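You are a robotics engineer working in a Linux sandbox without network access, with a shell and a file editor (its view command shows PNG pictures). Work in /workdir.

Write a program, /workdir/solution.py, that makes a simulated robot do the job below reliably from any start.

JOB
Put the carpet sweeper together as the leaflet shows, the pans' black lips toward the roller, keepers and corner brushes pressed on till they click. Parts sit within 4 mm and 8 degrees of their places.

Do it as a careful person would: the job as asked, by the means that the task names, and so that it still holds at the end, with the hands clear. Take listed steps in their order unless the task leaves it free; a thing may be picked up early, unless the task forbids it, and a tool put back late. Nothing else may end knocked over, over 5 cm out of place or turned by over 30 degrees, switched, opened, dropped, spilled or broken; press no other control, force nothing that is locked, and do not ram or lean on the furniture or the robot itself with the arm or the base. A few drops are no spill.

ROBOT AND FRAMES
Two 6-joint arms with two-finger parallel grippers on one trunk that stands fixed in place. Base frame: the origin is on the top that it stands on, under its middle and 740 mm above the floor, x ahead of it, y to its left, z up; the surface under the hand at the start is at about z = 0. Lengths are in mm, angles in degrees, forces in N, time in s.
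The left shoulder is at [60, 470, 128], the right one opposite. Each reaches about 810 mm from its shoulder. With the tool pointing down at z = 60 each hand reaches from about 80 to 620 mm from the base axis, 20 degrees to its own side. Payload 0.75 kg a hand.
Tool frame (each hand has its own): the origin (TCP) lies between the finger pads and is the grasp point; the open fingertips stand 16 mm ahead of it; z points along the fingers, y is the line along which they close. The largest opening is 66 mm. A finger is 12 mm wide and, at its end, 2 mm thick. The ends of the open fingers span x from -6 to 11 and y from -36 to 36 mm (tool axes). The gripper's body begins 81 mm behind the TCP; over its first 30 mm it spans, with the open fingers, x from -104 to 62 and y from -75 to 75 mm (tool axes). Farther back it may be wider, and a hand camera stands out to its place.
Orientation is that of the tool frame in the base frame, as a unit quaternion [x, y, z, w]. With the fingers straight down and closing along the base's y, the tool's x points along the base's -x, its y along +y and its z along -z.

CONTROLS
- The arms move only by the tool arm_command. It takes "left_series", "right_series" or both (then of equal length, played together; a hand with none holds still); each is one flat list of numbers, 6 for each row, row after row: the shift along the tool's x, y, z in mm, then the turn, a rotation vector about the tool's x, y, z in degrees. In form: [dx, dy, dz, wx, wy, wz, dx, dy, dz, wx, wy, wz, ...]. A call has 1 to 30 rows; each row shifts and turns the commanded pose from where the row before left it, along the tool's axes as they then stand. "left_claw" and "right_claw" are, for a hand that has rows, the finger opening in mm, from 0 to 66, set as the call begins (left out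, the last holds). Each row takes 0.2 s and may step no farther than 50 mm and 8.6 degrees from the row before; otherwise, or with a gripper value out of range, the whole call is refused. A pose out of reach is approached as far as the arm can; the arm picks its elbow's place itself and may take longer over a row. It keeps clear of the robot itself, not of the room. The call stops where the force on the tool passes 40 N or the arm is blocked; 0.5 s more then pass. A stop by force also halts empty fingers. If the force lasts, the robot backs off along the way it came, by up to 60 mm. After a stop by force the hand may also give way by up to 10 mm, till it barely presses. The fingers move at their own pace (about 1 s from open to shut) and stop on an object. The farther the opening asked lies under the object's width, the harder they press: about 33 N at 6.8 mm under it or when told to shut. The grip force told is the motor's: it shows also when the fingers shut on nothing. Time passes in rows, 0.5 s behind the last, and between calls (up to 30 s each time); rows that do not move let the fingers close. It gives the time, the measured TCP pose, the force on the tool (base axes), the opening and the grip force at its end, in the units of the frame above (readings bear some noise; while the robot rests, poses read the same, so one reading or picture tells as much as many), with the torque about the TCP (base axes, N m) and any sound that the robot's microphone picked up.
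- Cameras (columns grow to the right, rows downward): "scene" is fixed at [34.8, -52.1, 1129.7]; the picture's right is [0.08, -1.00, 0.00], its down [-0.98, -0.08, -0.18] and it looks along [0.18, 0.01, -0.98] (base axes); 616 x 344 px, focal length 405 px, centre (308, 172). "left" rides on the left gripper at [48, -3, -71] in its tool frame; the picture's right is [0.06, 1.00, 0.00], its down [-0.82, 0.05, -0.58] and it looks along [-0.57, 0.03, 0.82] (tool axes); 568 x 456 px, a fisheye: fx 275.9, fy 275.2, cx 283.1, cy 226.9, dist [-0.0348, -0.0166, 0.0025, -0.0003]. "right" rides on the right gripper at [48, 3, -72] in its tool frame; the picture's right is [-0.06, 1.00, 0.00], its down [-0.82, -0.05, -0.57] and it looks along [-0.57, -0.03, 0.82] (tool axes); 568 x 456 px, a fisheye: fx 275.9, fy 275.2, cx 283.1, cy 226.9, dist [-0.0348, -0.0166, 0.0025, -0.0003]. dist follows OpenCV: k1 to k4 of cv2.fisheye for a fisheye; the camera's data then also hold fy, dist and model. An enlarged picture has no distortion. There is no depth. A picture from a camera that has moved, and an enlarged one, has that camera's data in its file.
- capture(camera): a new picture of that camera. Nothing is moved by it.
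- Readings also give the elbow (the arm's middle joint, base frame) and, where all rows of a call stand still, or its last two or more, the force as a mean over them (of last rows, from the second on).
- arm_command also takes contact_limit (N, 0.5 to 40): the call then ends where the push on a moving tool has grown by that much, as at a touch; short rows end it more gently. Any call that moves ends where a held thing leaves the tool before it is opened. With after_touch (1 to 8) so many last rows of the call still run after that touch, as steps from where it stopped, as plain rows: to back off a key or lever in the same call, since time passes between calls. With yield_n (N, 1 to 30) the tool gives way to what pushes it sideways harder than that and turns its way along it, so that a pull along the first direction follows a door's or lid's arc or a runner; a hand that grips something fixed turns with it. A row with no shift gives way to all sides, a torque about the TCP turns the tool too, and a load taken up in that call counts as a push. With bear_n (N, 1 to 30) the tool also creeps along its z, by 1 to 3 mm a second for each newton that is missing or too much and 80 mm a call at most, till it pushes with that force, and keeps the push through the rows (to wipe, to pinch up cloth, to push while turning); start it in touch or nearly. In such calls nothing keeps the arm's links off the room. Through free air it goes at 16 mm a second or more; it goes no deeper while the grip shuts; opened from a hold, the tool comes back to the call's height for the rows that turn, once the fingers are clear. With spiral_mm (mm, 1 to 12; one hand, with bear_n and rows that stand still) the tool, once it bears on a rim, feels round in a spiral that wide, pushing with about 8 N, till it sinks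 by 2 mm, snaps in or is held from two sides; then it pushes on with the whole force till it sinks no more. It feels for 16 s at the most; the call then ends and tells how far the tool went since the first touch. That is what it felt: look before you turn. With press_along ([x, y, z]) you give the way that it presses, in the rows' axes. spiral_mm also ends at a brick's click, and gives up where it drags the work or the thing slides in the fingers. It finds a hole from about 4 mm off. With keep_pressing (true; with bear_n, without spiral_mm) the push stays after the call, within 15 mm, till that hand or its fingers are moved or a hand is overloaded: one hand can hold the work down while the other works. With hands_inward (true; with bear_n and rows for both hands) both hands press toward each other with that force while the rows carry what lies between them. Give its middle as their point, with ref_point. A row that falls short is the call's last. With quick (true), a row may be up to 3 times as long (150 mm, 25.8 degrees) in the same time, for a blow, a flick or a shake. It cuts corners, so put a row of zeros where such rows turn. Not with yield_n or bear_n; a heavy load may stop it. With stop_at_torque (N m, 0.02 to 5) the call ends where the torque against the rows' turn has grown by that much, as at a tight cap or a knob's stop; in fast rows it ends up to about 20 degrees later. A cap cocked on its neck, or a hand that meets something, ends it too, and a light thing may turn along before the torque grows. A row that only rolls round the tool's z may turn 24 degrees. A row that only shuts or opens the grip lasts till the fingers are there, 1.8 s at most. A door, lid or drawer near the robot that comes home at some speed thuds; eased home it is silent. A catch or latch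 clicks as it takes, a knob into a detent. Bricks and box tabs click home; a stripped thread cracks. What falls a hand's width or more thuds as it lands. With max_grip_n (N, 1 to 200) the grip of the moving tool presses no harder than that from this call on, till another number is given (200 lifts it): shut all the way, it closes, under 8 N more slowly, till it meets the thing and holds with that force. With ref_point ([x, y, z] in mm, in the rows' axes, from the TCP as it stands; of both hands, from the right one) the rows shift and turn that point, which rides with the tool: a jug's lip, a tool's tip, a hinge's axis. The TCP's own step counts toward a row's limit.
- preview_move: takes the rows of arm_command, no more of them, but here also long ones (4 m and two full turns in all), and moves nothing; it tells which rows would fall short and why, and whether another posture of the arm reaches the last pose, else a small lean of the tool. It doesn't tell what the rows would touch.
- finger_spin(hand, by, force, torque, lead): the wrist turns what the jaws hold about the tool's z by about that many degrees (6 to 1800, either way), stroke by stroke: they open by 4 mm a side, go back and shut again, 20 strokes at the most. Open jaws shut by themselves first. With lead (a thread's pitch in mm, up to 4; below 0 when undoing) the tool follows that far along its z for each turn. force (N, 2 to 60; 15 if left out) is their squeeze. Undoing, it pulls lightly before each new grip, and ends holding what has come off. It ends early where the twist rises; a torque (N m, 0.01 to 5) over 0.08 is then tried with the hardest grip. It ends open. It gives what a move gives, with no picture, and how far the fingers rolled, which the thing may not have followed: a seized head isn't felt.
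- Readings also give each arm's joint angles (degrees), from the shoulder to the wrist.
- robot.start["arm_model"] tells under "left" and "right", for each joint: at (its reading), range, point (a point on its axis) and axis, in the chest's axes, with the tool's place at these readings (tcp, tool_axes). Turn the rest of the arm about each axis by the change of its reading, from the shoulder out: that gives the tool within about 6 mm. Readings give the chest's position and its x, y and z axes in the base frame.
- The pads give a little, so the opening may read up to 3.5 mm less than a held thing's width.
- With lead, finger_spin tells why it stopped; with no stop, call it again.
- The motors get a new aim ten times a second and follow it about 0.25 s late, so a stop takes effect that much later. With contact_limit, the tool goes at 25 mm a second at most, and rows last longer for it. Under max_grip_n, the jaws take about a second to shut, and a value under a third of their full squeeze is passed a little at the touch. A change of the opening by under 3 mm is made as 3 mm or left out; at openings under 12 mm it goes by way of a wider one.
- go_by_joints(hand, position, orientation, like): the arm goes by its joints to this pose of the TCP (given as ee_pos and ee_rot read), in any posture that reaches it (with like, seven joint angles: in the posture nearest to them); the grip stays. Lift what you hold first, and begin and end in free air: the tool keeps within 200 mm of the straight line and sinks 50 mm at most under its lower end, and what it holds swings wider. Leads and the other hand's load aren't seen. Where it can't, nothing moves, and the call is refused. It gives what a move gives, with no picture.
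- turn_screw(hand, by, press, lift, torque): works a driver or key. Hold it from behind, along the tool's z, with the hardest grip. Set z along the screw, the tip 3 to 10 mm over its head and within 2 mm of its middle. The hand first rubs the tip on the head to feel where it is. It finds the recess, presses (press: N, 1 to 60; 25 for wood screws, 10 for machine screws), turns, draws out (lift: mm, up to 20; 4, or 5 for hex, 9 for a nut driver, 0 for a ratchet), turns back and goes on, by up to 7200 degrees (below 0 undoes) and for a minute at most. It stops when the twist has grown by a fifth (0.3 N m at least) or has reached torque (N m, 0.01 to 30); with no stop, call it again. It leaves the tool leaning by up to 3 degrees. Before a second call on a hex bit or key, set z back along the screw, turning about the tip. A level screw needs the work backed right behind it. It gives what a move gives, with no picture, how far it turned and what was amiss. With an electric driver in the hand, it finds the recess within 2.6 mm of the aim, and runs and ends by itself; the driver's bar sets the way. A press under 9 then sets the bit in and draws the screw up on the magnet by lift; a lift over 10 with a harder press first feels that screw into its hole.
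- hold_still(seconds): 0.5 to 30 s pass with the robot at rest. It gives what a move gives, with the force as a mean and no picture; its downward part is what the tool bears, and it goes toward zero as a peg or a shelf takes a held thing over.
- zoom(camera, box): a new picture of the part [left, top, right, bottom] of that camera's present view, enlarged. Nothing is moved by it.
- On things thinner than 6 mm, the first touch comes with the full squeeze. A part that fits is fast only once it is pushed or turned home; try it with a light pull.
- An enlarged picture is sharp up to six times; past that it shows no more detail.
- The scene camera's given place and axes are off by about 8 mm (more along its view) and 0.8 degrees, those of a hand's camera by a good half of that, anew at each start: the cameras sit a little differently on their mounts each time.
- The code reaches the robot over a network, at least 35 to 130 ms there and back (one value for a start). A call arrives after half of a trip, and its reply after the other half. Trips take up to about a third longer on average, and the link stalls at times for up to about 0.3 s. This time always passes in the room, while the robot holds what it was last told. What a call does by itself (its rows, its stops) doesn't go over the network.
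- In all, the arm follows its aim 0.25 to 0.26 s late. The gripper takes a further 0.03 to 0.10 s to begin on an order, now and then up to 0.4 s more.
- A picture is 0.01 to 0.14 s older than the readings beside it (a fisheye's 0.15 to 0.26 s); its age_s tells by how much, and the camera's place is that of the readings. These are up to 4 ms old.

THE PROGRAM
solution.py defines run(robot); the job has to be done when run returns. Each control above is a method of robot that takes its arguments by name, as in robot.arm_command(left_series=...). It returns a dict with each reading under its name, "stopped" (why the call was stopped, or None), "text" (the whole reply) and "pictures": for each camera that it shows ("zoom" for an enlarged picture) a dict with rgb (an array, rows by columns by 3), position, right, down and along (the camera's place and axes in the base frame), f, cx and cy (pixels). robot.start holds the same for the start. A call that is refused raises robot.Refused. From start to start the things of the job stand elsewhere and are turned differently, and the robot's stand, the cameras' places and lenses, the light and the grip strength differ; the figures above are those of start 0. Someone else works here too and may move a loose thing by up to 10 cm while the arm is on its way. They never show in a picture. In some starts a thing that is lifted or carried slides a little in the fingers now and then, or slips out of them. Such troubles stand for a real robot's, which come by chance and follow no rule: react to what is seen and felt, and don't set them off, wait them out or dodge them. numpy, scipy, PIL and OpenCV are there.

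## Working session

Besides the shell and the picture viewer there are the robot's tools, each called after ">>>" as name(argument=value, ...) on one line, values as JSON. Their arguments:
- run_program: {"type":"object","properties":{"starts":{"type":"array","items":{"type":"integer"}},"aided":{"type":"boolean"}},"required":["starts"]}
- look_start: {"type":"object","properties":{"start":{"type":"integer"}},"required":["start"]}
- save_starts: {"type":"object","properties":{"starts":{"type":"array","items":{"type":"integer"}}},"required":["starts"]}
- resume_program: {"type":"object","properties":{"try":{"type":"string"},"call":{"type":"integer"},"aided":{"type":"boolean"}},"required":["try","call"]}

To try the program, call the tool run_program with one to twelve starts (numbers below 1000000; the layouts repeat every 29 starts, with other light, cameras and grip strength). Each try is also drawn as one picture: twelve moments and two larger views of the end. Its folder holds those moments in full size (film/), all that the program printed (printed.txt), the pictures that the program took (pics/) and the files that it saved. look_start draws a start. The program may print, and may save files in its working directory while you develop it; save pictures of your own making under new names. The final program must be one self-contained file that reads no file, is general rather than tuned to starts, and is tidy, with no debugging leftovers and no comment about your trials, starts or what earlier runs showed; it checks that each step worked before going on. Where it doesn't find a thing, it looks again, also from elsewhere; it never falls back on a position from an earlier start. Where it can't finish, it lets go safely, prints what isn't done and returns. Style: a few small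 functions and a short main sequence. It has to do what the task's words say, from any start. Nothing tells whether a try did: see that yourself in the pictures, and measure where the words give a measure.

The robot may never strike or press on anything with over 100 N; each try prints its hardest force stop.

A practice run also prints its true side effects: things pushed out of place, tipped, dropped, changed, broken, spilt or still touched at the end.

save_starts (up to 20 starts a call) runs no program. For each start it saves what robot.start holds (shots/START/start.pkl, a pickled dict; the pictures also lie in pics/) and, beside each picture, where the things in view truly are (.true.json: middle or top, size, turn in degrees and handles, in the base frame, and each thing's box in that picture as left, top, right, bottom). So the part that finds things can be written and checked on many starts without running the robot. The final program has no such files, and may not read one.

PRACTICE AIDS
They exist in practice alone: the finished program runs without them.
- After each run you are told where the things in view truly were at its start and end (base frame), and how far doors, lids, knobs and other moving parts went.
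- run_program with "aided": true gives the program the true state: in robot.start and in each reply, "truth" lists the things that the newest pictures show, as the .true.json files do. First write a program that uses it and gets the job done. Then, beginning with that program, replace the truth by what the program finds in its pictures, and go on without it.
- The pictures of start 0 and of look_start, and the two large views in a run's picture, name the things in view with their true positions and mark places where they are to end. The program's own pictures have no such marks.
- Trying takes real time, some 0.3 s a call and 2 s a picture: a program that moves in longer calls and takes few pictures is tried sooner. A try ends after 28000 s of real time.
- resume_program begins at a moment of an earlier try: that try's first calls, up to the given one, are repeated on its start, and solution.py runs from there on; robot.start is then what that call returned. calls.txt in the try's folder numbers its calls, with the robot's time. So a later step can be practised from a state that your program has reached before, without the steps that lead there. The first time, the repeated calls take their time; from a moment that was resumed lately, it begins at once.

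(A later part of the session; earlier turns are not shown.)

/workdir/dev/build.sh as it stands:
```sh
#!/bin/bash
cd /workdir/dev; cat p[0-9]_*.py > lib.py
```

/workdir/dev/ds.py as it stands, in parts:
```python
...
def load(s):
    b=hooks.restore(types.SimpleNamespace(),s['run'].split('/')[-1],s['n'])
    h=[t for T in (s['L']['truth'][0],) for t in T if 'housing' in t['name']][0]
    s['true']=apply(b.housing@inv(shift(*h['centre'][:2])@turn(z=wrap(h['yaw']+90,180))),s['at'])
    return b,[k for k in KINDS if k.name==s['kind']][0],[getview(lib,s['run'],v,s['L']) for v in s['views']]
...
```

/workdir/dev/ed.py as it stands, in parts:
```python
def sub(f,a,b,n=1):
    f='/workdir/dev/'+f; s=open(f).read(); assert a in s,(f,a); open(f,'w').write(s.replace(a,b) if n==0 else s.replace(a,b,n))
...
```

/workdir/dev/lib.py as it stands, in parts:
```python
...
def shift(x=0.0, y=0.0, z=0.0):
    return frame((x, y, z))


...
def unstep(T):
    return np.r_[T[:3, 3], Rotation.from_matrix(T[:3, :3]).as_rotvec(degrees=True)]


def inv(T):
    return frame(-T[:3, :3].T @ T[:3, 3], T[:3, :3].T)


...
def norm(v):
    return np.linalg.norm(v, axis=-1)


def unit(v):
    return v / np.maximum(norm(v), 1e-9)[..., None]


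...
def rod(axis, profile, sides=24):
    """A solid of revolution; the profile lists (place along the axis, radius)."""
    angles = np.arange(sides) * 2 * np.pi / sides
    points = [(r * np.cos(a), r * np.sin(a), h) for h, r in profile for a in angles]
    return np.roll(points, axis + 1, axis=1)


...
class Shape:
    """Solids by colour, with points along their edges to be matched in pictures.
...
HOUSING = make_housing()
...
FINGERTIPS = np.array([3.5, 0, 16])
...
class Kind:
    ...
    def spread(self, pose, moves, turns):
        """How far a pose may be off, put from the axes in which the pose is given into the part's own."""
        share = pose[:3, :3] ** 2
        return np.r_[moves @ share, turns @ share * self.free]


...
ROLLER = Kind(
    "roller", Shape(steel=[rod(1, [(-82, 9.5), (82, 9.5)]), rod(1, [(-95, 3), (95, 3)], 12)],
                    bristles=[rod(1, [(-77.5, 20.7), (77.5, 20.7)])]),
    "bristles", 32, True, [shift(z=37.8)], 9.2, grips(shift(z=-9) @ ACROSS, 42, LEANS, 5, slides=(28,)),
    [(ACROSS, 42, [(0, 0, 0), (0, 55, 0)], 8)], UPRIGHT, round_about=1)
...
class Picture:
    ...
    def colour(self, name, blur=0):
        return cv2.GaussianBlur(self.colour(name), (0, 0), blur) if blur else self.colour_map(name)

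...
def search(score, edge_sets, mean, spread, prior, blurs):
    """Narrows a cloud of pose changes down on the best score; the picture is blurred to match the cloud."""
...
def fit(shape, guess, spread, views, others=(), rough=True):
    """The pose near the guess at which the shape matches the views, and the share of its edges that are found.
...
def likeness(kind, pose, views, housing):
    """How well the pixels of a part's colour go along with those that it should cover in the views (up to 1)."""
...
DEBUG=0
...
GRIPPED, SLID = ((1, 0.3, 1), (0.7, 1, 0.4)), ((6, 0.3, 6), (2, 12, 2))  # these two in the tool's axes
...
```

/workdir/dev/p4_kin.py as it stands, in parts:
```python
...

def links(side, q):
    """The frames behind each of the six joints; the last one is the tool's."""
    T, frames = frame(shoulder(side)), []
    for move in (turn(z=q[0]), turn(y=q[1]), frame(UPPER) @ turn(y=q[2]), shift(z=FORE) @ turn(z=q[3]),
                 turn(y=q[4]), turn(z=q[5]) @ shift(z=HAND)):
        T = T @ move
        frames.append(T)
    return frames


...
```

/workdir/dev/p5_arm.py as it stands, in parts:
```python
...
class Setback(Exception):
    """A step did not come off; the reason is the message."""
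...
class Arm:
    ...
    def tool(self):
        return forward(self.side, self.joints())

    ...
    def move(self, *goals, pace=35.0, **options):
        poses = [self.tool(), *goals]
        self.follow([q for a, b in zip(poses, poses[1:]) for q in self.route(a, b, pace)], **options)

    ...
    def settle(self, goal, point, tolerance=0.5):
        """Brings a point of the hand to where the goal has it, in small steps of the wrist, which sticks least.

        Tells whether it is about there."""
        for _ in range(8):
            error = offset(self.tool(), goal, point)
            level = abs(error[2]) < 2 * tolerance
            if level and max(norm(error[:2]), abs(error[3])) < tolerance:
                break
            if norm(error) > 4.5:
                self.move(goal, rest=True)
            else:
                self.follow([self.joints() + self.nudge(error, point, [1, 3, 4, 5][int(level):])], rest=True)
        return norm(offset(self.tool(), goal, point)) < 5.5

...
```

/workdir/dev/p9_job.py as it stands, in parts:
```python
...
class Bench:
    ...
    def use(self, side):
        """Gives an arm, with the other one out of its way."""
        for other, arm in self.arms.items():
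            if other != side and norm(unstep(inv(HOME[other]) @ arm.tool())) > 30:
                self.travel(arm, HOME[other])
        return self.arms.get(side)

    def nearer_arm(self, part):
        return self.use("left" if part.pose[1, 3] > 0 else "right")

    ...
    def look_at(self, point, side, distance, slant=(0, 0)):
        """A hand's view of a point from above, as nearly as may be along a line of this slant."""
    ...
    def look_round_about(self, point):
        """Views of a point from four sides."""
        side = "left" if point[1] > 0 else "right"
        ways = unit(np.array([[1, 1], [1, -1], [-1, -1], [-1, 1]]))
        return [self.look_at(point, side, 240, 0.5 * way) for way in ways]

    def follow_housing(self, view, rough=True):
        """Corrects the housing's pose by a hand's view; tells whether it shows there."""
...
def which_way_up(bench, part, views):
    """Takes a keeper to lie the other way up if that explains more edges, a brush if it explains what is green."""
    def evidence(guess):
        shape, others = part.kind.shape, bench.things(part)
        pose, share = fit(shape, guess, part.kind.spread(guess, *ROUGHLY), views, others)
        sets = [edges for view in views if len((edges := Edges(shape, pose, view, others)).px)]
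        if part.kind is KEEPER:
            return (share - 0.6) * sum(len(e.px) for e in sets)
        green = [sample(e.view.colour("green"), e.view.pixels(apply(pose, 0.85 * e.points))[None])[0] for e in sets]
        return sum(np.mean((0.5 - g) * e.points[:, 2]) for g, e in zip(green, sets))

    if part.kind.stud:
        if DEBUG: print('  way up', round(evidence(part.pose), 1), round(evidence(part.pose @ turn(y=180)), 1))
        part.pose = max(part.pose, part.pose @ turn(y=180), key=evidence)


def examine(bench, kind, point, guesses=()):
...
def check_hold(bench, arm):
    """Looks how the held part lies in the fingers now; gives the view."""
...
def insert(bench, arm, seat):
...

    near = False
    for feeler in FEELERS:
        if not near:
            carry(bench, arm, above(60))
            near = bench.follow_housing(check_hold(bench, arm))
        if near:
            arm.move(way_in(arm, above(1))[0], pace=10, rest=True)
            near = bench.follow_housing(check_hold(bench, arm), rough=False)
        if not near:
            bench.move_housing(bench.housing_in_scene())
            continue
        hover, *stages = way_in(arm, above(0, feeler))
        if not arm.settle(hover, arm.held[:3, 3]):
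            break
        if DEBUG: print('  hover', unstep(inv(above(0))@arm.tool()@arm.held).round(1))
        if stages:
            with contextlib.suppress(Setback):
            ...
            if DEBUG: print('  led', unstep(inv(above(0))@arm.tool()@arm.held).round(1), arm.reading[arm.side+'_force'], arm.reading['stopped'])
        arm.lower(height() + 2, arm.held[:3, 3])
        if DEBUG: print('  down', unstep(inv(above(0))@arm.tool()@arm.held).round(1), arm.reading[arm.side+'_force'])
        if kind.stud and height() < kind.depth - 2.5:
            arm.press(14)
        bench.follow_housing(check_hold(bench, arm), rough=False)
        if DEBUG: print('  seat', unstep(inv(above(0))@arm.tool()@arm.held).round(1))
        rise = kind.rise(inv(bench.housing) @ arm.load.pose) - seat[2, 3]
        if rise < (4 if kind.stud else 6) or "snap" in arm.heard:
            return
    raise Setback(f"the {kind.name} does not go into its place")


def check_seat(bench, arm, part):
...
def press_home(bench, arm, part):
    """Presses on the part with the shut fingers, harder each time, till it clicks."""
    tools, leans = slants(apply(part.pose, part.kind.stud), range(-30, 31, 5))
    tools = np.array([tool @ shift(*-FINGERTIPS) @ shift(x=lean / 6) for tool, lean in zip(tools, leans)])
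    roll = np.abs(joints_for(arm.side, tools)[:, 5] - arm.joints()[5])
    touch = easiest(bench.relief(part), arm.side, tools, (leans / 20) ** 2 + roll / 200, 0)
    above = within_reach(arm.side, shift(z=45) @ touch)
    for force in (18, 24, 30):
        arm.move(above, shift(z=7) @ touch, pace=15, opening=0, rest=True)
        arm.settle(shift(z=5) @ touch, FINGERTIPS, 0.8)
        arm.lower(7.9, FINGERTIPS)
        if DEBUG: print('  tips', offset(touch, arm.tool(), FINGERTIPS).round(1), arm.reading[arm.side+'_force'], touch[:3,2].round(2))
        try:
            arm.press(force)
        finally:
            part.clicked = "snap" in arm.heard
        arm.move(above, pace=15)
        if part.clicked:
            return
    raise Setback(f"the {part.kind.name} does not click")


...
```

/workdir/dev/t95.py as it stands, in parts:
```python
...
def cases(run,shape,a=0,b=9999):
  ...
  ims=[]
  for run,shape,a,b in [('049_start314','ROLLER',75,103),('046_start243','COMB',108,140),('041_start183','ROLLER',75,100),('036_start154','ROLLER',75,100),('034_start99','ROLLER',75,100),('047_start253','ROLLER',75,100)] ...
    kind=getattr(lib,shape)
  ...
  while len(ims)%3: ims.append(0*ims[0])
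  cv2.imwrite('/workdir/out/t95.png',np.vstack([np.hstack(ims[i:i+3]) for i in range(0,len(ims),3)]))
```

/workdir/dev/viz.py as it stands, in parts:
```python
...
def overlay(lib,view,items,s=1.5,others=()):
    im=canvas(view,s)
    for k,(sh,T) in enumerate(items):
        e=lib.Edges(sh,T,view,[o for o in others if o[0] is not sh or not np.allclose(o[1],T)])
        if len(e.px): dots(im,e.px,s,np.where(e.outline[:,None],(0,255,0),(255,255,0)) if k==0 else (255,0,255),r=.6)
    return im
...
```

```bash
cd /workdir/runs; for r in 049_start313 049_start315 047_start249 047_start253; do echo == $r; grep -B7 -A6 "not between" $r/out.txt | cut -c1-130; done; cd ../dev; export OMP_NUM_THREADS=1; cat t87.py | head -30
```

```text
== 049_start313
pan 0 149
 plan right 19 7.6 cost 1.4 1.9 0.0 to [424.  36.  31.  -0.  -0.  -8.]
  part 0.92 0.87 [ 0.1 -0.5  0.2  0.   0.1 -0.2]
  part 0.65 0.66 [ 3.8 -0.3  0.3  0.  -0.  -0.1]
  part 0.66 0.67 [ 3.8 -3.1  0.3  0.1 -0.1 -0.1]
  part 0.05 0.06 [-1.9  0.   0.2 -0.  -0.1 -0.1]
  part 0.36 0.22 [ 5.6 -2.1  0.5  0.1  2.3 -1. ]
pan: the pan is not between the fingers; trying again
pan 0 159
 examine pan [ 392. -259.   30.] 0.58 [ 397. -298.   30.    0.   -1.   -1.] 169
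pan 0 169
 plan right 18 7.6 cost 0.7 4.5 0.0 to [424.  36.  31.  -0.  -0.  -8.]
  part 0.94 0.85 [ 0.  -0.1  0.6  0.   0.1 -0.1]
  part 0.97 0.71 [-0.  -0.4 -0.3  0.1  0.2 -0.1]
== 049_start315
 plan left 6 22 cost 1.1 0.3 0.0 to [387. 156.  53.   0.  -1.  -2.]
  way up 5.1 -2.2
  part 0.97 0.89 [-1.7  0.6 -5.  -0.1  0.  -0. ]
  part 0.0 -0.01 [-0.  -0.2  0.   0.  -0.  -0. ]
  part 0.97 0.85 [  0.5 -27.4  -0.4  -0.6   0.4  -0. ]
  part 0.0 -0.02 [-0.2  0.2 -0.  -0.  -0.  -0. ]
  part 0.0 -0.02 [-1.4  0.5  0.2 -0.2 -0.6 -0. ]
corner brush: the corner brush is not between the fingers; trying again
corner brush 1 267
  housing 0.93 [ 0.3  0.4 -2.4 -0.8  0.4 -0.3]
 examine corner brush [440.  19.  10.] 0.8 [441. -42.  12.  -0.  -2.  36.] 277
  way up 5.4 -5.7
corner brush 1 277
 plan left 7 22 cost 4.0 0.7 0.0 to [388. 157.  48.  -0.  -0.  -2.]
== 047_start249
 plan right 5 22 cost 0.3 0.3 0.0 to [ 381. -186.   49.    0.   -0.   -1.]
  way up 4.1 -1.7
  part 0.92 0.92 [ 0.9 -1.1 -5.  -0.1  0.2 -0. ]
  part 0.33 0.2 [-0.1  1.2 -0.7 -0.  -0.  -0. ]
  part 0.94 0.85 [-10.1  -2.7  -1.1  -0.2   1.4   0. ]
  part 0.0 -0.02 [ 0.1  0.1 -0.  -0.   0.  -0. ]
  part 0.0 -0.02 [-0.1 -1.2  0.3  0.3 -0.1 -0. ]
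corner brush: the corner brush is not between the fingers; trying again
corner brush 0 215
 examine corner brush [ 118. -219.    9.] 0.76 [  73. -235.   13.    1.    2.   25.] 226
  way up 10.3 -8.6
corner brush 0 226
 plan right 5 22 cost 0.3 0.3 0.0 to [ 381. -186.   49.    0.   -0.   -1.]
  way up 3.9 -1.7
== 047_start253
pan 0 153
 plan right 18 7.6 cost 0.7 1.1 0.0 to [407.  -1.  31.  -0.   0.  -2.]
  part 0.99 0.86 [ 0.1 -0.   0.1 -0.   0.  -0.2]
  part 0.63 0.64 [-0.6  0.7 -0.2 -0.   0.1  0. ]
  part 0.66 0.63 [-0.6 -1.1 -0.1 -0.3  0.6  0. ]
  part 0.47 0.33 [-0.4 -0.2  0.6 -0.1  0.1  0. ]
  part 0.45 0.34 [-0.3 -1.8  0.9 -0.8  0.3  0.1]
pan: the pan is not between the fingers; trying again
pan 0 163
 examine pan [ 474. -306.   31.] 0.64 [ 474. -337.   30.    0.   -0.    0.] 172
pan 0 172
 plan right 3 7.6 cost 1.4 2.0 0.0 to [407.  -1.  31.  -0.   0.  -2.]
  part 0.91 0.75 [ 0.4  0.8  0.1 -0.   0.  -0.3]
  part 0.97 0.81 [ 0.1 -0.8 -0.4 -0.2 -0.  -0. ]
import re,glob,numpy as np,collections
np.set_printoptions(precision=1,suppress=True,linewidth=200)
D=collections.defaultdict(list)
for f in sorted(glob.glob('/workdir/runs/03[3-9]*/out.txt')+glob.glob('/workdir/runs/027*/out.txt')):
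    kind=None; hover=None
    for l in open(f):
        if m:=re.match(r'(roller|comb|pan|corner brush|wheel|keeper) \d \d+',l): kind=m[1]; first=True
        v=lambda: np.array(re.search(r'\[(.*?)\]',l)[1].split(),float)
        if l.startswith('  hover'): hover=v()
        if l.startswith('  down') and hover is not None: down=v()
        if l.startswith('  seat') and hover is not None: D[kind].append((f.split('/')[3],first,hover,down,v())); hover=None; first=False
for k,rs in D.items():
    F=[r for r in rs if r[1]]
    print(k,len(F),len(rs),'hover rms',np.sqrt(np.mean([r[2][:2]**2 for r in F],0)),'swerve',np.sqrt(np.mean([(r[3]-r[2])[:2]**2 for r in F],0)))
    print('  ',np.sort([r[4][2] for r in F]))
from lib import KINDS
for kind in KINDS:
    rs=D[kind.name]; e=np.array([r[4] for r in rs]); rise=e[:,2]+1.5*kind.long*np.abs(e[:,3])
    old=e[:,2]<min(kind.depth-5,6); new=rise<min(kind.depth-4,11)
    print(kind.name,len(rs),old.sum(),new.sum(),'old only',e[old&~new][:,[2,3]].tolist(),'new only',e[new&~old][:,[2,3]].tolist()[:8])
```

```bash
cd /workdir/dev; mkdir -p bak/c9; cp p[0-9]_*.py bak/c9/; cat > t96.py <<'E'
from t95 import *
old=ROLLER.shape
new=Shape(steel=[rod(1, [(-95, 3), (95, 3)], 12)], wood=[rod(1, [(-82, 9.5), (82, 9.5)])], bristles=[rod(1, [(-77.5, 20.7), (77.5, 20.7)])])
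ims=[]; kind=ROLLER
for run,shape,a,b in [('049_start314','ROLLER',75,103),('041_start183','ROLLER',75,90),('036_start154','ROLLER',75,95),('034_start99','ROLLER',75,90),('047_start253','ROLLER',75,100)]:
    for vid,v,g,H in cases(run,shape,a,b):
        held=inv(v.tool)@g; s=run+' '+vid
        for sh in (old,new):
            kind.shape=sh; s+=' ||'
            for k in range(3):
                pose,share=fit(sh,g,kind.spread(held,*(SLID if k else GRIPPED)),[v],[(HOUSING,H,.3)],k>0)
                s+=' %.2f %.2f %s'%(share,likeness(kind,pose,[v],H),unstep(inv(g)@pose)[1:4].round().astype(int))
        print(s)
        im=overlay(lib,v,[(sh,pose)],1); w=v.colour('wood'); im[...,0]=np.maximum(im[...,0],(160*w).astype(np.uint8)); cv2.putText(im,run+' '+vid,(5,20),0,.6,(0,255,255),2); ims.append(im)
while len(ims)%3: ims.append(0*ims[0])
cv2.imwrite('/workdir/out/t95.png',np.vstack([np.hstack(ims[i:i+3]) for i in range(0,len(ims),3)]))
E
export OMP_NUM_THREADS=1 OPENBLAS_NUM_THREADS=1; python t96.py
```

```text
049_start314 088_left || 0.55 0.39 [0 0 0] 0.57 0.25 [-2 12  2] 0.57 0.21 [ 0 12  6] || 0.48 0.41 [0 0 0] 0.52 0.19 [-2 13  5] 0.51 0.19 [ 0 13  6]
049_start314 090_left || 0.62 0.27 [0 0 0] 0.65 0.21 [-6 -2 20] 0.69 0.23 [-6 -3 20] || 0.57 0.26 [0 0 0] 0.66 0.24 [-6 -3 20] 0.52 0.23 [-8 -1 18]
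049_start314 100_left || 0.65 0.25 [0 0 0] 0.68 0.31 [-8 -1 17] 0.70 0.33 [-8 -1 17] || 0.61 0.26 [0 0 0] 0.66 0.33 [-7 -1 17] 0.67 0.37 [-7 -1 17]
049_start314 102_left || 0.59 0.25 [0 0 1] 0.69 0.25 [-11  -2  16] 0.68 0.37 [-8 -1 16] || 0.50 0.25 [0 0 0] 0.62 0.37 [-7 -1 16] 0.64 0.36 [-8 -1 16]
041_start183 087_left || 0.75 0.14 [0 0 0] 0.74 0.31 [-2  3 -2] 0.70 0.34 [-2  3 -2] || 0.75 0.14 [0 0 0] 0.78 0.35 [-1  3 -2] 0.73 0.36 [-2  3 -2]
041_start183 089_left || 0.74 0.39 [0 0 1] 0.80 0.37 [0 1 2] 0.77 0.34 [1 1 2] || 0.74 0.39 [0 0 1] 0.74 0.32 [1 0 3] 0.72 0.36 [1 0 3]
036_start154 092_left || 0.71 0.21 [ 0  0 -1] 0.80 0.28 [-1  2  0] 0.86 0.23 [-2  2  1] || 0.71 0.21 [ 0  0 -1] 0.80 0.27 [-1  2  0] 0.81 0.24 [-1  2  0]
036_start154 094_left || 0.73 0.27 [0 0 0] 0.80 0.28 [0 1 2] 0.86 0.30 [-1  1  2] || 0.73 0.27 [0 0 0] 0.85 0.31 [-1  1  2] 0.85 0.31 [0 2 2]
034_start99 087_left || 0.72 0.51 [-1  0  0] 0.69 0.54 [-2  7  1] 0.65 0.55 [-2  6 -1] || 0.71 0.49 [-1  0  0] 0.67 0.56 [-2  5  0] 0.68 0.56 [-2  6  0]
034_start99 089_left || 0.71 0.50 [0 0 0] 0.63 0.53 [-1  5  0] 0.65 0.54 [-1  5  0] || 0.68 0.45 [0 0 0] 0.65 0.53 [-1  5  1] 0.67 0.52 [-1  5  1]
047_start253 091_left || 0.73 0.40 [0 0 0] 0.74 0.45 [-2  6  3] 0.70 0.47 [-1  6  2] || 0.73 0.42 [0 0 0] 0.65 0.43 [-1  5  2] 0.69 0.48 [-2  5  3]
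047_start253 093_left || 0.70 0.43 [0 0 0] 0.71 0.50 [-2  4  1] 0.72 0.46 [-2  3  2] || 0.70 0.44 [0 0 0] 0.69 0.47 [-1  3  2] 0.70 0.51 [-1  4  2]
```

View /workdir/out/t95.png

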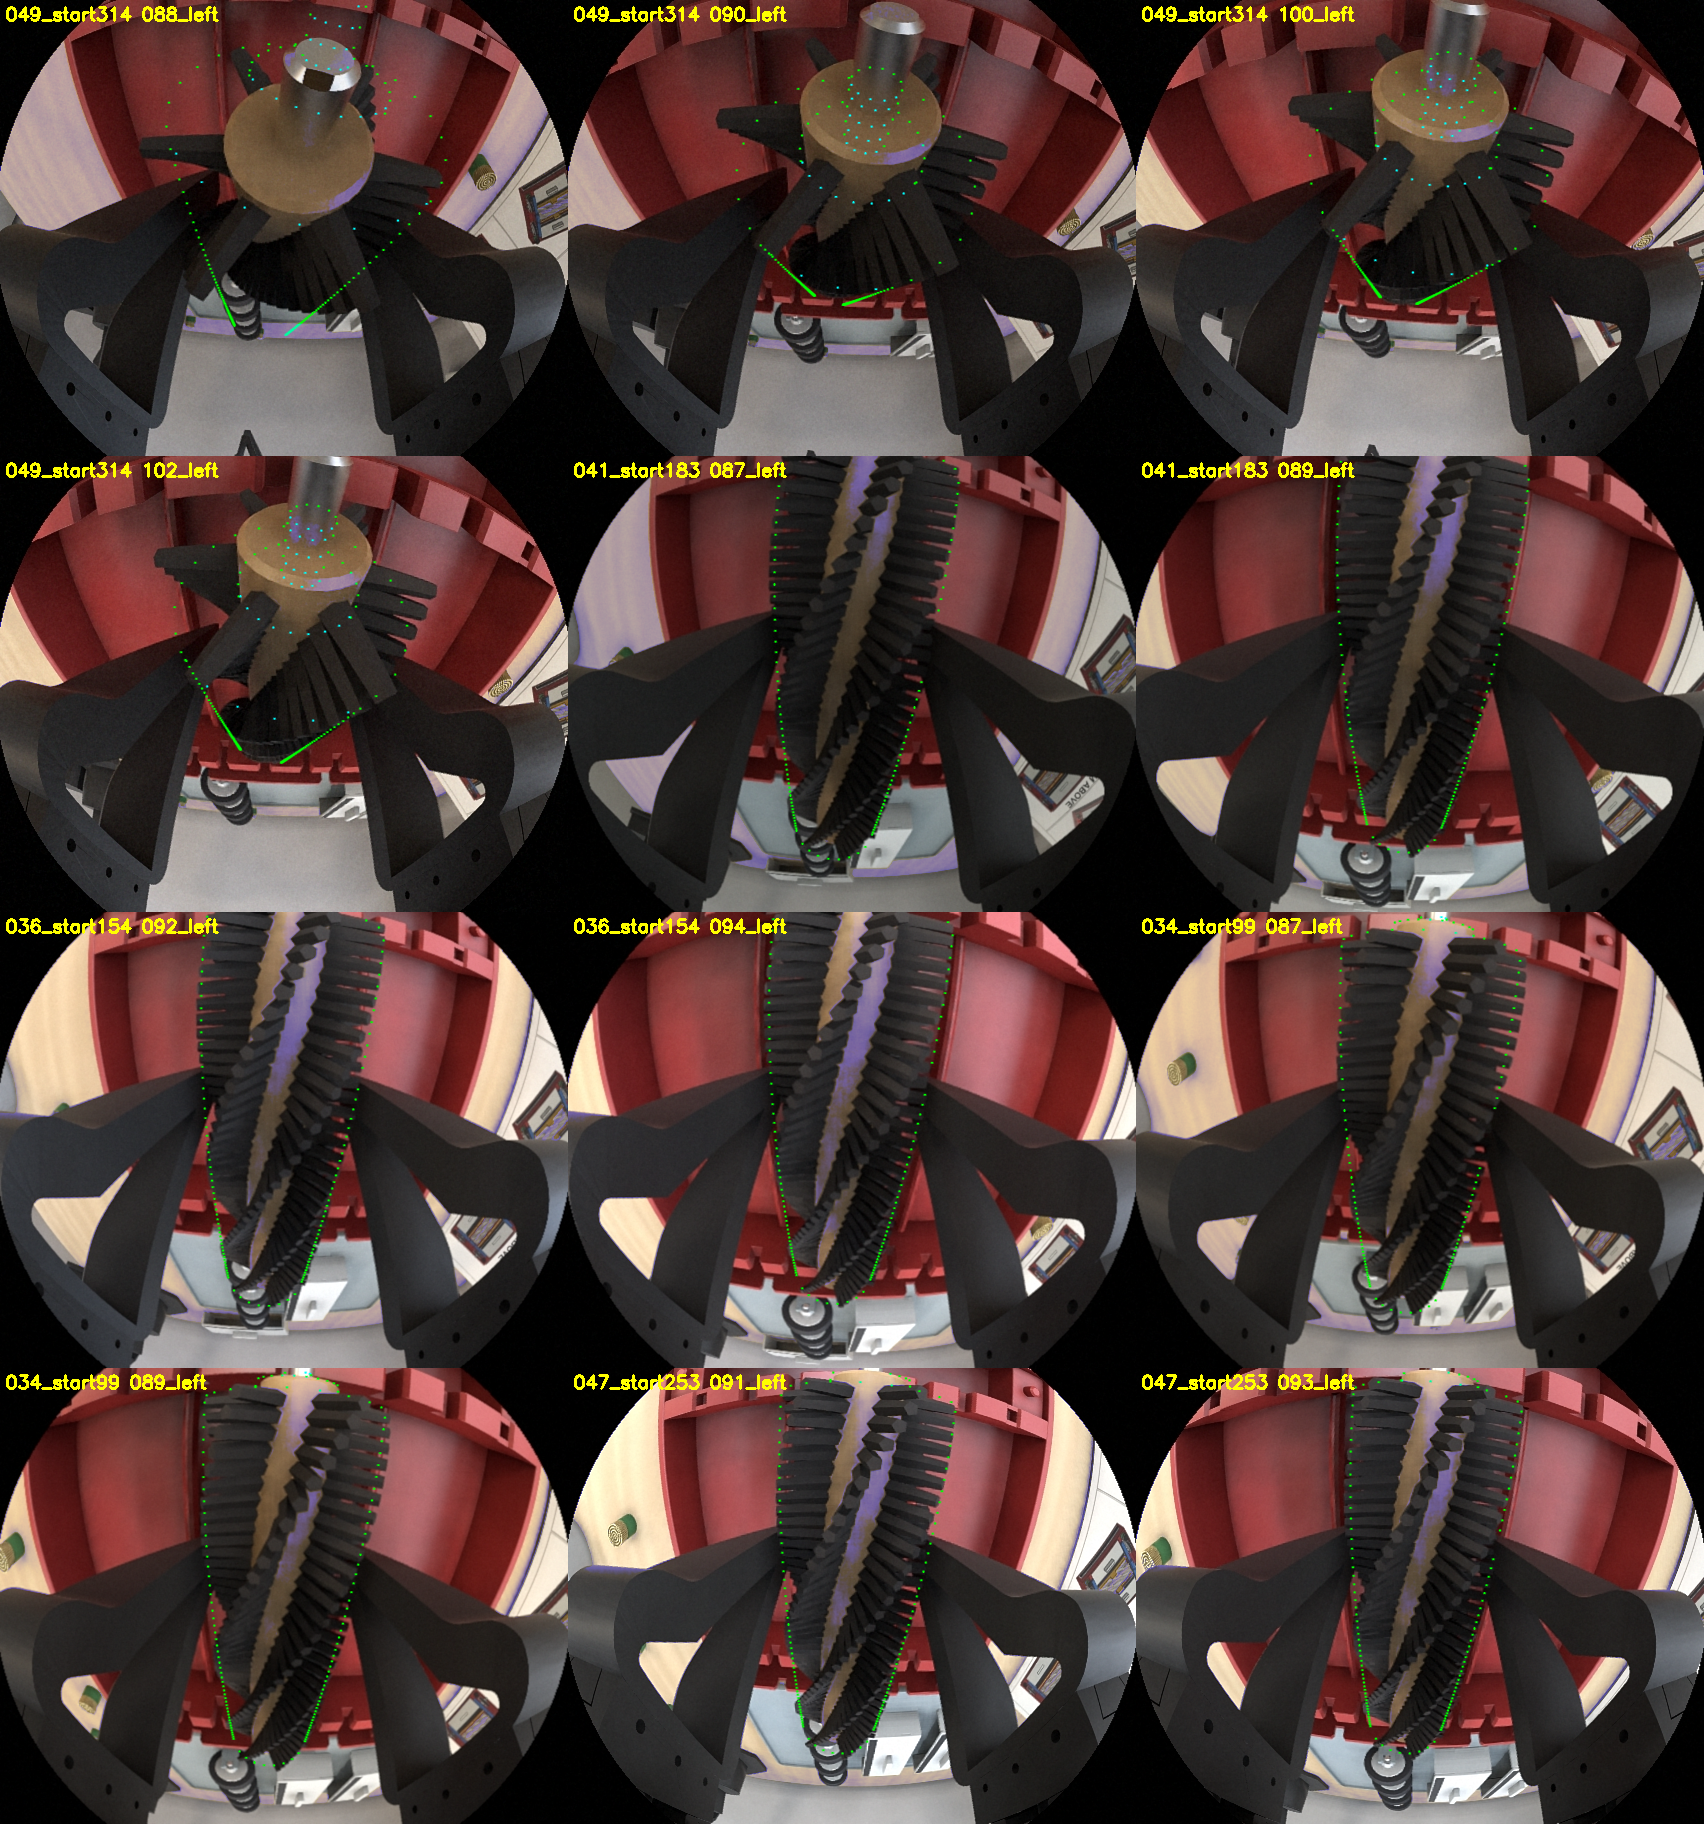

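```bash
cd /workdir/dev; python - <<'E'
import pickle,numpy as np
L=pickle.load(open('/workdir/runs/049_start314/log.pkl','rb'))
for n,name,k,r in L['calls']:
    if 82<=n<=100: print(n,name,k,r.get('time'),r.get('left_ee_pos'),r.get('left_force'),r.get('left_opening'),r.get('left_grasp_force'),r.get('heard'),r.get('stopped'))
E
cat ed.py
```

```text
82 capture {'camera': 'left'} None None None None None None None
83 arm_command {} 180.7 [468.6, 229.3, 28.0] [2.5, -1.9, -0.7] 54.0 0.2 None None
84 arm_command {} 182.0 [468.8, 229.3, 28.0] [2.9, -1.3, -1.5] 54.0 0.1 None None
85 arm_command {'left_claw': 0.0} 183.4 [468.3, 229.4, 27.7] [1.8, -1.2, 0.6] 39.8 31.6 None None
86 arm_command {} 185.1 [468.2, 231.4, 73.0] [0.0, 0.4, -3.2] 40.6 31.9 None None
87 arm_command {} 188.6 [317.2, -80.2, 100.6] [-0.1, 1.0, 0.7] 40.0 32.0 None None
88 capture {'camera': 'left'} None None None None None None None
89 arm_command {} 191.2 [321.3, -77.6, 59.6] [-4.3, 8.3, 1.8] 40.0 31.8 None None
90 capture {'camera': 'left'} None None None None None None None
91 arm_command {} 193.0 [322.7, -77.8, 57.1] [-0.5, 3.8, 1.3] 40.0 32.0 None None
92 arm_command {} 194.4 [322.5, -78.8, 57.7] [0.2, 1.2, 0.5] 40.0 32.2 None None
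93 arm_command {} 195.7 [323.1, -78.9, 56.0] [-1.0, 4.0, -1.4] 39.8 31.9 None None
94 arm_command {} 197.1 [322.9, -79.0, 57.8] [-1.7, 6.1, -0.2] 39.8 31.9 None None
95 arm_command {} 198.4 [323.0, -79.3, 56.6] [-2.2, 3.7, -0.8] 39.8 32.4 None None
96 arm_command {} 199.8 [324.0, -79.2, 56.8] [1.2, -0.1, 0.8] 39.8 31.7 None None
97 arm_command {} 201.2 [324.1, -79.2, 56.0] [-0.8, 2.2, -1.4] 39.8 32.1 None None
98 arm_command {} 202.5 [324.0, -78.8, 55.2] [-0.2, 3.1, 1.3] 39.8 31.9 None None
99 arm_command {'contact_limit': 10} 205.2 [324.6, -77.9, 50.8] [0.2, 2.1, 4.4] 39.8 31.6 None None
100 capture {'camera': 'left'} None None None None None None None
def sub(f,a,b,n=1):
    f='/workdir/dev/'+f; s=open(f).read(); assert a in s,(f,a); open(f,'w').write(s.replace(a,b) if n==0 else s.replace(a,b,n))
def between(f,a,b,new):
    f='/workdir/dev/'+f; s=open(f).read(); i=s.index(a); j=s.index(b,i) if b else len(s); open(f,'w').write(s[:i]+new+s[j:])
```

```bash
cd /workdir/dev; python - <<'E'
from ed import *
sub('p5_arm.py','''        Tells whether it is about there."""
        for _ in range(8):
''','''        Tells whether it is about there."""
        if norm(unstep(inv(self.tool()) @ goal)[3:]) > 4:
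            self.move(goal, rest=True)
        for _ in range(8):
''')
sub('p4_kin.py','''def links(side, q):''','''def nearer_side(point):
    return "left" if point[1] > 0 else "right"


def links(side, q):''')
sub('p9_job.py','''self.use("left" if part.pose[1, 3] > 0 else "right")''','''self.use(nearer_side(part.pose[:3, 3]))''')
sub('p9_job.py','''        side = "left" if point[1] > 0 else "right"
        ways = unit(np.array([[1, 1], [1, -1], [-1, -1], [-1, 1]]))
        return [self.look_at(point, side, 240, 0.5 * way) for way in ways]''','''        ways = unit(np.array([[1, 1], [1, -1], [-1, -1], [-1, 1]]))
        return [self.look_at(point, nearer_side(point), 240, 0.5 * way) for way in ways]''')
sub('p9_job.py','''        bench.follow_housing(check_hold(bench, arm), rough=False)
        if DEBUG: print('  seat\'''','''        bench.follow_housing(view := check_hold(bench, arm), rough=False)
        if DEBUG: print('  seat\'''')
sub('p9_job.py','''"snap" in arm.heard:
            return
    raise Setback(f"the {kind.name} does not go''','''"snap" in arm.heard:
            return
        if likeness(kind, arm.load.pose, [view], bench.housing) < 0.35:
            raise Setback(f"the {kind.name} has shifted too far in the fingers to be aimed")
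    raise Setback(f"the {kind.name} does not go''')
sub('p9_job.py','''    for force in (18, 24, 30):
        arm.move(above, shift(z=7) @ touch, pace=15, opening=0, rest=True)
        arm.settle(shift(z=5) @ touch, FINGERTIPS, 0.8)
''','''    for force in (21, 26, 31, 36):
        arm.move(above, shift(z=7) @ touch, pace=15, opening=0, rest=True)
        if not arm.settle(shift(z=5) @ touch, FINGERTIPS, 0.8):
            raise Setback(f"the fingers do not get to the {part.kind.name}")
''')
sub('p9_job.py','''    if part.kind.stud:
        press_home(bench, arm, part)


def draw_back''','''    if part.kind.stud and arm.side == nearer_side(part.pose[:3, 3]):  # the farther arm could only press aslant
        press_home(bench, arm, part)


def draw_back''')
E
./build.sh; sed -i "s#for f in sorted(glob.glob('/workdir/runs/03\[3-9\]\*/out.txt')+glob.glob('/workdir/runs/027\*/out.txt')):#for f in sorted(glob.glob('/workdir/runs/04[1679]*/out.txt')+glob.glob('/workdir/runs/05*/out.txt')):#" t87.py; python t87.py | head -24 | cut -c1-400; grep -h "  tips" ../runs/04[1679]*/out.txt | python -c "
import sys,re,numpy as np
v=np.array([re.search(r'\[(.*?)\]',l)[1].split() for l in sys.stdin],float); print(len(v),np.sort(np.hypot(v[:,0],v[:,1]))[-10:])"
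```

```text
roller 29 35 hover rms [0.5 0.5] swerve [0.7 0.9]
   [-3.3 -3.  -2.8 -2.7 -2.6 -1.9 -1.9 -1.9 -1.7 -1.6 -1.5 -1.3 -1.3 -0.9 -0.7 -0.3 -0.2 -0.2 -0.1  1.3  1.4  1.5  1.5  2.7  2.9  2.9  4.3  7.6 11.8]
comb 58 66 hover rms [0.5 0.5] swerve [0.8 1. ]
   [-2.  -1.9 -1.6 -1.5 -1.5 -1.3 -1.3 -1.2 -1.2 -1.2 -1.  -0.9 -0.8 -0.8 -0.8 -0.7 -0.7 -0.5 -0.4 -0.4 -0.4 -0.3 -0.3 -0.2 -0.2  0.  -0.   0.   0.1  0.1  0.2  0.3  0.3  0.4  0.4  0.5  0.6  0.7  1.
  1.   1.1  1.1  1.2  1.3  2.   2.   2.1  2.2  2.2  4.   4.1  4.6  5.6  6.1  7.2  7.4  9.5 15.2]
pan 54 54 hover rms [2.1 0.4] swerve [2.  1.2]
   [-0.6 -0.6 -0.5 -0.2  0.  -0.   0.  -0.  -0.   0.   0.   0.1  0.1  0.1  0.2  0.2  0.2  0.2  0.2  0.2  0.2  0.2  0.3  0.3  0.3  0.4  0.4  0.4  0.4  0.4  0.5  0.5  0.5  0.5  0.5  0.5  0.5  0.5  0.5
  0.5  0.5  0.5  0.6  0.6  0.6  0.6  0.6  0.7  0.8  0.8  1.   1.   1.2  1.3]
corner brush 108 121 hover rms [0.4 0.4] swerve [0.9 0.7]
   [-1.2 -1.2 -1.2 -1.1 -0.8 -0.7 -0.7 -0.7 -0.6 -0.6 -0.5 -0.5 -0.4 -0.4 -0.4 -0.3 -0.3 -0.3 -0.3 -0.3 -0.2 -0.2 -0.2 -0.2 -0.2 -0.2 -0.1 -0.1 -0.1  0.   0.  -0.  -0.   0.   0.   0.1  0.1  0.1  0.1
  0.1  0.2  0.2  0.2  0.2  0.3  0.3  0.3  0.3  0.3  0.4  0.4  0.4  0.4  0.5  0.5  0.5  0.5  0.5  0.6  0.6  0.6  0.6  0.6  0.6  0.7  0.7  0.7  0.8  0.8  0.9  0.9  0.9  0.9  0.9  0.9  0.9  0.9  1.
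  1.   1.1  1.1  1.2  1.2  1.3  1.3  1.3  1.3  1.3  1.4  1.4  1.4  1.5  1.7  1.8  1.9  2.3  2.4  2.6  3.9  4.6  5.4  5.8  5.8  5.9  6.5  7.   7.5  7.5]
wheel 108 113 hover rms [2.6 0.4] swerve [2.5 0.8]
   [-0.9 -0.8 -0.5 -0.4 -0.4 -0.4 -0.3 -0.3 -0.2 -0.2 -0.1 -0.1 -0.1 -0.1 -0.1 -0.1 -0.1 -0.  -0.  -0.  -0.  -0.  -0.  -0.   0.1  0.1  0.1  0.1  0.1  0.1  0.1  0.1  0.2  0.2  0.2  0.2  0.2  0.3  0.3
  0.3  0.3  0.3  0.3  0.3  0.3  0.3  0.3  0.3  0.3  0.3  0.4  0.4  0.4  0.4  0.4  0.4  0.4  0.4  0.4  0.4  0.4  0.4  0.4  0.4  0.5  0.5  0.5  0.5  0.5  0.5  0.5  0.5  0.5  0.5  0.5  0.5  0.5  0.6
  0.6  0.6  0.6  0.6  0.6  0.6  0.6  0.6  0.7  0.7  0.7  0.7  0.7  0.7  0.8  0.8  0.8  0.8  0.8  0.8  0.8  0.9  1.3  1.5  1.7  5.3  6.4  7.3  7.5  8.1]
keeper 54 68 hover rms [0.4 0.3] swerve [1.  0.8]
   [-1.2 -0.6 -0.6 -0.6 -0.6 -0.5 -0.2 -0.1 -0.1 -0.1  0.   0.2  0.2  0.2  0.2  0.3  0.4  0.4  0.4  0.4  0.4  0.5  0.5  0.5  0.5  0.6  0.6  0.7  0.7  0.8  0.9  0.9  1.   1.1  1.2  1.2  1.4  1.5  1.5
  1.5  1.6  1.7  1.9  2.1  2.3  2.6  2.9  4.4  4.6  4.8  4.8  5.5  6.5 12. ]
roller 35 27 27 old only [[3.6, 1.1]] new only [[4.3, -0.1]]
comb 66 59 61 old only [[4.5, 4.8]] new only [[7.2, -2.1], [7.4, 1.9], [9.5, 0.8]]
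pan 54 54 54 old only [] new only []
corner brush 121 117 118 old only [] new only [[6.5, 0.9]]
wheel 113 108 112 old only [] new only [[6.4, -1.5], [7.5, -1.9], [8.1, 0.5], [7.3, -0.7]]
242 [ 3.00832179  3.06757233  3.16227766  3.18904374  3.20156212  3.26496554
  3.57770876 90.97873378 92.30693365 92.5       ]
```

```bash
cd /workdir/runs; n=$(grep -n "does not go" 047_start245/out.txt | cut -d: -f1); sed -n "$((n-58)),$((n+3))p" 047_start245/out.txt | grep -v -E "housing|held" | cut -c1-130; echo; grep -B8 -A5 "again" 047_start248/out.txt | cut -c1-130
```

```text
  part 0.85 0.81 [-0.1  0.   0.2  0.2 -0.   0.2]
  seat [-0.1 -0.1  6.1  4.7  0.4 -0. ]
  part 0.82 0.77 [ 0.  -0.   0.1  0.1  0.1  0. ]
  hover [ 0.2  0.7 25.4  3.9 -0.1  0. ]
  led [ 0.2  0.1 13.7  4.5  0.1  0. ] [1.9, -1.0, 2.5] None
  down [-0.7  1.   4.5  4.9  0.2  0. ] [1.3, -2.0, 4.6]
  part 0.85 0.78 [-0.  -0.   0.1  0.   0.   0.3]
  seat [0.  0.3 4.5 4.8 0.1 0.2]
  part 0.8 0.79 [-0.   0.   0.1  0.2 -0.1  0. ]
  hover [-1.2  0.8 24.3  4.8  1.2 -0. ]
  led [-0.7  2.8  9.7  1.  -0.1  0.1] [-4.0, 6.4, 4.8] None
  down [-0.5  2.7  4.4  1.2 -0.3  0.3] [3.9, -5.3, 0.8]
  part 0.8 0.84 [ 0.1  0.   0.1  0.2  0.  -0.1]
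  seat [-0.4  3.   4.5  1.4 -0.2  0.2]
  part 0.74 0.8 [-0.   0.   0.1  0.3 -0.1  0. ]
  hover [ 1.4  0.3 24.8  4.7 -0.4  0.1]
  led [-0.5  2.6  9.9  1.2  0.3  0.4] [-3.0, 5.6, 4.0] None
  down [-0.3  4.   4.9  2.   0.3  0.6] [3.3, -3.7, 1.7]
  part 0.75 0.85 [ 0.  -0.   0.1  0.2  0.1 -0.3]
  seat [-0.5  3.5  4.2  2.   0.3  0.3]
  part 0.72 0.8 [ 0.  -0.   0.1  0.2 -0.1  0.2]
  hover [-0.3 -0.9 24.   3.8 -0.   0.3]
  led [-0.9  1.3 10.5  1.2  0.1  0.3] [-4.1, 6.6, 3.8] None
  down [-0.5  3.   5.5  1.7 -0.   0.6] [2.6, -2.3, 3.0]
  part 0.75 0.85 [0.  0.  0.1 0.1 0.1 0.1]
  seat [-0.6  2.5  5.3  1.7 -0.   0.4]
  part 0.87 0.78 [-0.1 -0.   0.1  0.3 -0.2 -0. ]
  hover [-0.5  1.8 24.1  5.4  0.1 -0.1]
  led [ 0.8 -0.7 10.7  4.  -0.4 -0.1] [0.7, -2.9, 2.5] None
  down [ 0.5  0.5  1.9  4.4 -0.5  0.1] [2.4, -4.8, 4.1]
  part 0.82 0.8 [-0.   0.   0.1  0.1  0.1  0.1]
  seat [-0.2  0.8  2.1  4.5 -0.3  0.2]
  part 0.79 0.79 [ 0.  -0.  -0.1 -0.  -0.1 -0.2]
  down [ 0.7  0.2  0.7 -0.1 -0.2 -0.1] [4.0, -3.6, 4.4]
  part 0.99 0.94 [-0.5 -0.1 -0.6 -0.3 -0.3 -0.5]
comb: the comb does not go into its place; trying again
comb 0 173
 plan left 9 5 cost 2.6 6.3 0.0 to [ 392. -111.   34.   -0.    0.   -2.]
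  part 0.99 0.9 [ 0.9 -2.5  1.2  0.1  0.3 -0.3]

pan 0 152
 plan right 18 7.6 cost 0.7 1.2 0.0 to [410.  -3.  30.  -0.   0.  -0.]
  part 0.92 0.88 [-1.3 -0.5 -2.9 -0.2  0.1  0.2]
  part 0.17 -0.04 [ 3.1 -0.  -0.6 -0.1 -0.1 -1.1]
  part 0.73 0.53 [-4.8 -0.4 -0.1  0.1  1.4  0.9]
  part 0.53 0.47 [0.  0.  0.1 0.  0.  0.1]
  part 0.35 0.37 [-2.2  0.7  7.3 -1.3 -0.2 -0.3]
  grip 0.0 23.3 [ 0.2 -0.3 -0.4  0.3  0.2 -0.1]
pan: the fingers missed the pan; trying again
pan 0 167
 examine pan [ 470. -312.   27.] 0.54 [ 469. -275.   29.    0.   -0.    1.] 176
pan 0 176
 plan right 3 7.6 cost 1.4 2.0 0.0 to [410.  -3.  30.  -0.   0.  -0.]
  part 0.89 0.8 [-2.5  1.  -2.6 -0.3  0.1  0.1]
--
  part 0.95 0.86 [ 0.  -0.4 -0.3 -0.1  0.  -0. ]
  left pan 0 [ 0.3  1.4  0.   0.1  0.6 -0.1]
pan 1 197
 plan right 6 7.6 cost 0.3 0.5 0.0 to [263.  -5.  29.  -0.  -0. 180.]
  part 0.93 0.83 [-0.5  0.  -1.8 -0.3  0.1 -0.1]
  part 0.98 0.73 [0.4 0.1 0.7 0.  0.  0.1]
  part 0.86 0.49 [-0.2  0.1 -0.  -0.1  0.  -0. ]
  grip 7.0 29.5 [ 0.4  0.6 -0.2  0.  -0.1  0.1]
pan: stopped in row 6 (right hand): the held thing left the tool; the commanded pose is now the measured one; trying again
pan 1 209
 examine pan [ 466. -274.   67.] 0.55 [ 452. -267.   28.    0.    0.    0.] 218
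pan 1 218
 plan right 16 7.6 cost 0.3 0.5 0.0 to [263.  -5.  29.  -0.  -0. 180.]
  part 0.88 0.79 [ 0.4 -0.1 -0.7  0.1 -0.   0.1]
  part 0.95 0.71 [-0.1  0.5 -0.3 -0.1  0.1 -0.1]
  part 0.88 0.48 [-0.2  0.2  0.2 -0.1  0.2  0.2]
  grip 7.0 30.0 [-0.1  0.2 -0.6 -0.1  0.4  0.2]
pan: stopped in row 6 (right hand): the held thing left the tool; the commanded pose is now the measured one; trying again
pan 1 231
 examine pan [ 450. -266.   68.] 0.56 [ 433. -266.   29.   -0.    0.    0.] 240
pan 1 240
 plan right 5 7.6 cost 0.5 2.5 0.0 to [263.  -5.  29.  -0.  -0. 180.]
  part 0.94 0.86 [-0.5 -0.2 -1.1 -0.1  0.   0.1]
```

```bash
cd /workdir/dev; grep -E "^comb|^pan 0" ../runs/047_start245/out.txt ../runs/049_start314/out.txt; cat > t97.py <<'E'
from t95 import *
ims=[]
for run,shape,a,b in [('047_start245','COMB',95,172),('049_start314','COMB',218,245)]:
    kind=getattr(lib,shape); sh=kind.shape
    for vid,v,g,H in cases(run,shape,a,b):
        held=inv(v.tool)@g; s=run+' '+vid
        for k in range(3):
            pose,share=fit(sh,g,kind.spread(held,*(SLID if k else GRIPPED)),[v],[(HOUSING,H,.3)],k>0)
            e=inv(H)@pose
            s+=' | %.2f %.2f %s z %.1f t %.1f'%(share,likeness(kind,pose,[v],H),unstep(inv(g)@pose)[1:4].round().astype(int),e[2,3]-35.2,np.degrees(e[2,1]))
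        print(s)
        im=overlay(lib,v,[(sh,pose),(sh,g)],1); cv2.putText(im,run+' '+vid,(5,20),0,.6,(0,255,255),2); ims.append(im)
ims=ims[1:7]
while len(ims)%3: ims.append(0*ims[0])
cv2.imwrite('/workdir/out/t95.png',np.vstack([np.hstack(ims[i:i+3]) for i in range(0,len(ims),3)]))
E
export OMP_NUM_THREADS=1 OPENBLAS_NUM_THREADS=1; python t97.py
```

```text
../runs/047_start245/out.txt:comb 0 94
../runs/047_start245/out.txt:comb: the comb does not go into its place; trying again
../runs/047_start245/out.txt:comb 0 173
../runs/047_start245/out.txt:comb 1 202
../runs/047_start245/out.txt:pan 0 226
../runs/049_start314/out.txt:comb 0 218
../runs/049_start314/out.txt:comb 1 259
../runs/049_start314/out.txt:pan 0 296
047_start245 106_left | 0.75 0.81 [0 0 0] z 59.5 t 0.1 | 0.76 0.79 [ 0 -2  8] z 57.3 t 7.7 | 0.78 0.76 [ 0 -2  8] z 57.3 t 7.8
047_start245 108_left | 0.82 0.81 [0 0 0] z 28.4 t 4.6 | 0.83 0.78 [-1  0  9] z 27.9 t 13.5 | 0.85 0.75 [ 0  0 10] z 27.8 t 13.8
047_start245 120_left | 0.85 0.81 [0 0 0] z 5.6 t 4.7 | 0.86 0.85 [-1  0  5] z 4.8 t 9.9 | 0.86 0.83 [-1 -1  6] z 4.7 t 10.1
047_start245 122_left | 0.82 0.78 [0 0 0] z 28.1 t 4.0 | 0.85 0.78 [-1  0  7] z 27.8 t 10.9 | 0.84 0.79 [-1  0  7] z 27.8 t 10.8
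047_start245 129_left | 0.85 0.78 [0 0 0] z 4.5 t 4.9 | 0.86 0.77 [-2 -1  5] z 3.5 t 9.5 | 0.86 0.82 [-2 -1  5] z 3.5 t 9.6
047_start245 131_left | 0.80 0.79 [0 0 0] z 27.0 t 4.2 | 0.75 0.71 [0 1 4] z 28.2 t 8.2 | 0.75 0.72 [0 1 4] z 28.2 t 8.3
047_start245 137_left | 0.80 0.84 [0 0 0] z 4.5 t 1.4 | 0.79 0.80 [0 0 4] z 4.0 t 5.0 | 0.79 0.81 [0 0 4] z 4.1 t 5.0
047_start245 139_left | 0.74 0.80 [0 0 0] z 24.1 t 3.9 | 0.83 0.80 [-1 -1  7] z 23.4 t 10.5 | 0.83 0.80 [-1 -1  7] z 23.4 t 10.5
047_start245 147_left | 0.75 0.85 [0 0 0] z 5.0 t 2.1 | 0.81 0.85 [-1  0  3] z 4.8 t 4.8 | 0.79 0.83 [0 0 3] z 4.9 t 5.2
047_start245 149_left | 0.70 0.80 [0 0 0] z 24.6 t 4.1 | 0.82 0.82 [-1  0  6] z 24.0 t 10.3 | 0.80 0.79 [-1  0  6] z 24.0 t 10.2
047_start245 153_left | 0.75 0.85 [0 0 0] z 5.6 t 1.8 | 0.79 0.81 [0 0 3] z 5.0 t 4.7 | 0.83 0.82 [ 0 -1  3] z 5.0 t 4.8
047_start245 155_left | 0.87 0.78 [0 0 0] z 24.8 t 4.1 | 0.91 0.78 [ 0 -1  8] z 24.1 t 11.4 | 0.91 0.78 [ 0 -1  8] z 24.0 t 11.3
047_start245 164_left | 0.82 0.80 [0 0 0] z 2.0 t 4.5 | 0.83 0.83 [-2 -1  2] z 1.0 t 6.4 | 0.82 0.81 [0 1 0] z 2.8 t 4.8
047_start245 167_left | 0.79 0.79 [0 0 0] z 30.0 t -0.3 | 0.88 0.86 [-3  0 -1] z 29.9 t -1.5 | 0.97 0.90 [-4  0 -5] z 30.1 t -5.0
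049_start314 231_left | 0.97 0.70 [0 0 0] z 54.6 t 0.7 | 0.98 0.72 [1 3 0] z 57.9 t 1.0 | 0.98 0.75 [2 3 0] z 57.7 t 0.7
049_start314 233_left | 0.97 0.73 [1 0 0] z 21.8 t -3.8 | 0.99 0.75 [3 1 0] z 22.0 t -3.3 | 0.99 0.75 [3 0 0] z 21.9 t -3.3
049_start314 242_left | 0.98 0.75 [1 0 0] z 0.1 t -4.1 | 1.00 0.75 [4 1 3] z 0.7 t -1.4 | 1.00 0.75 [4 1 3] z 0.7 t -1.4
049_start314 244_left | 0.98 0.72 [0 0 0] z 26.7 t -3.3 | 0.99 0.76 [3 2 3] z 28.0 t -1.3 | 0.98 0.77 [1 2 3] z 29.0 t -0.6
```

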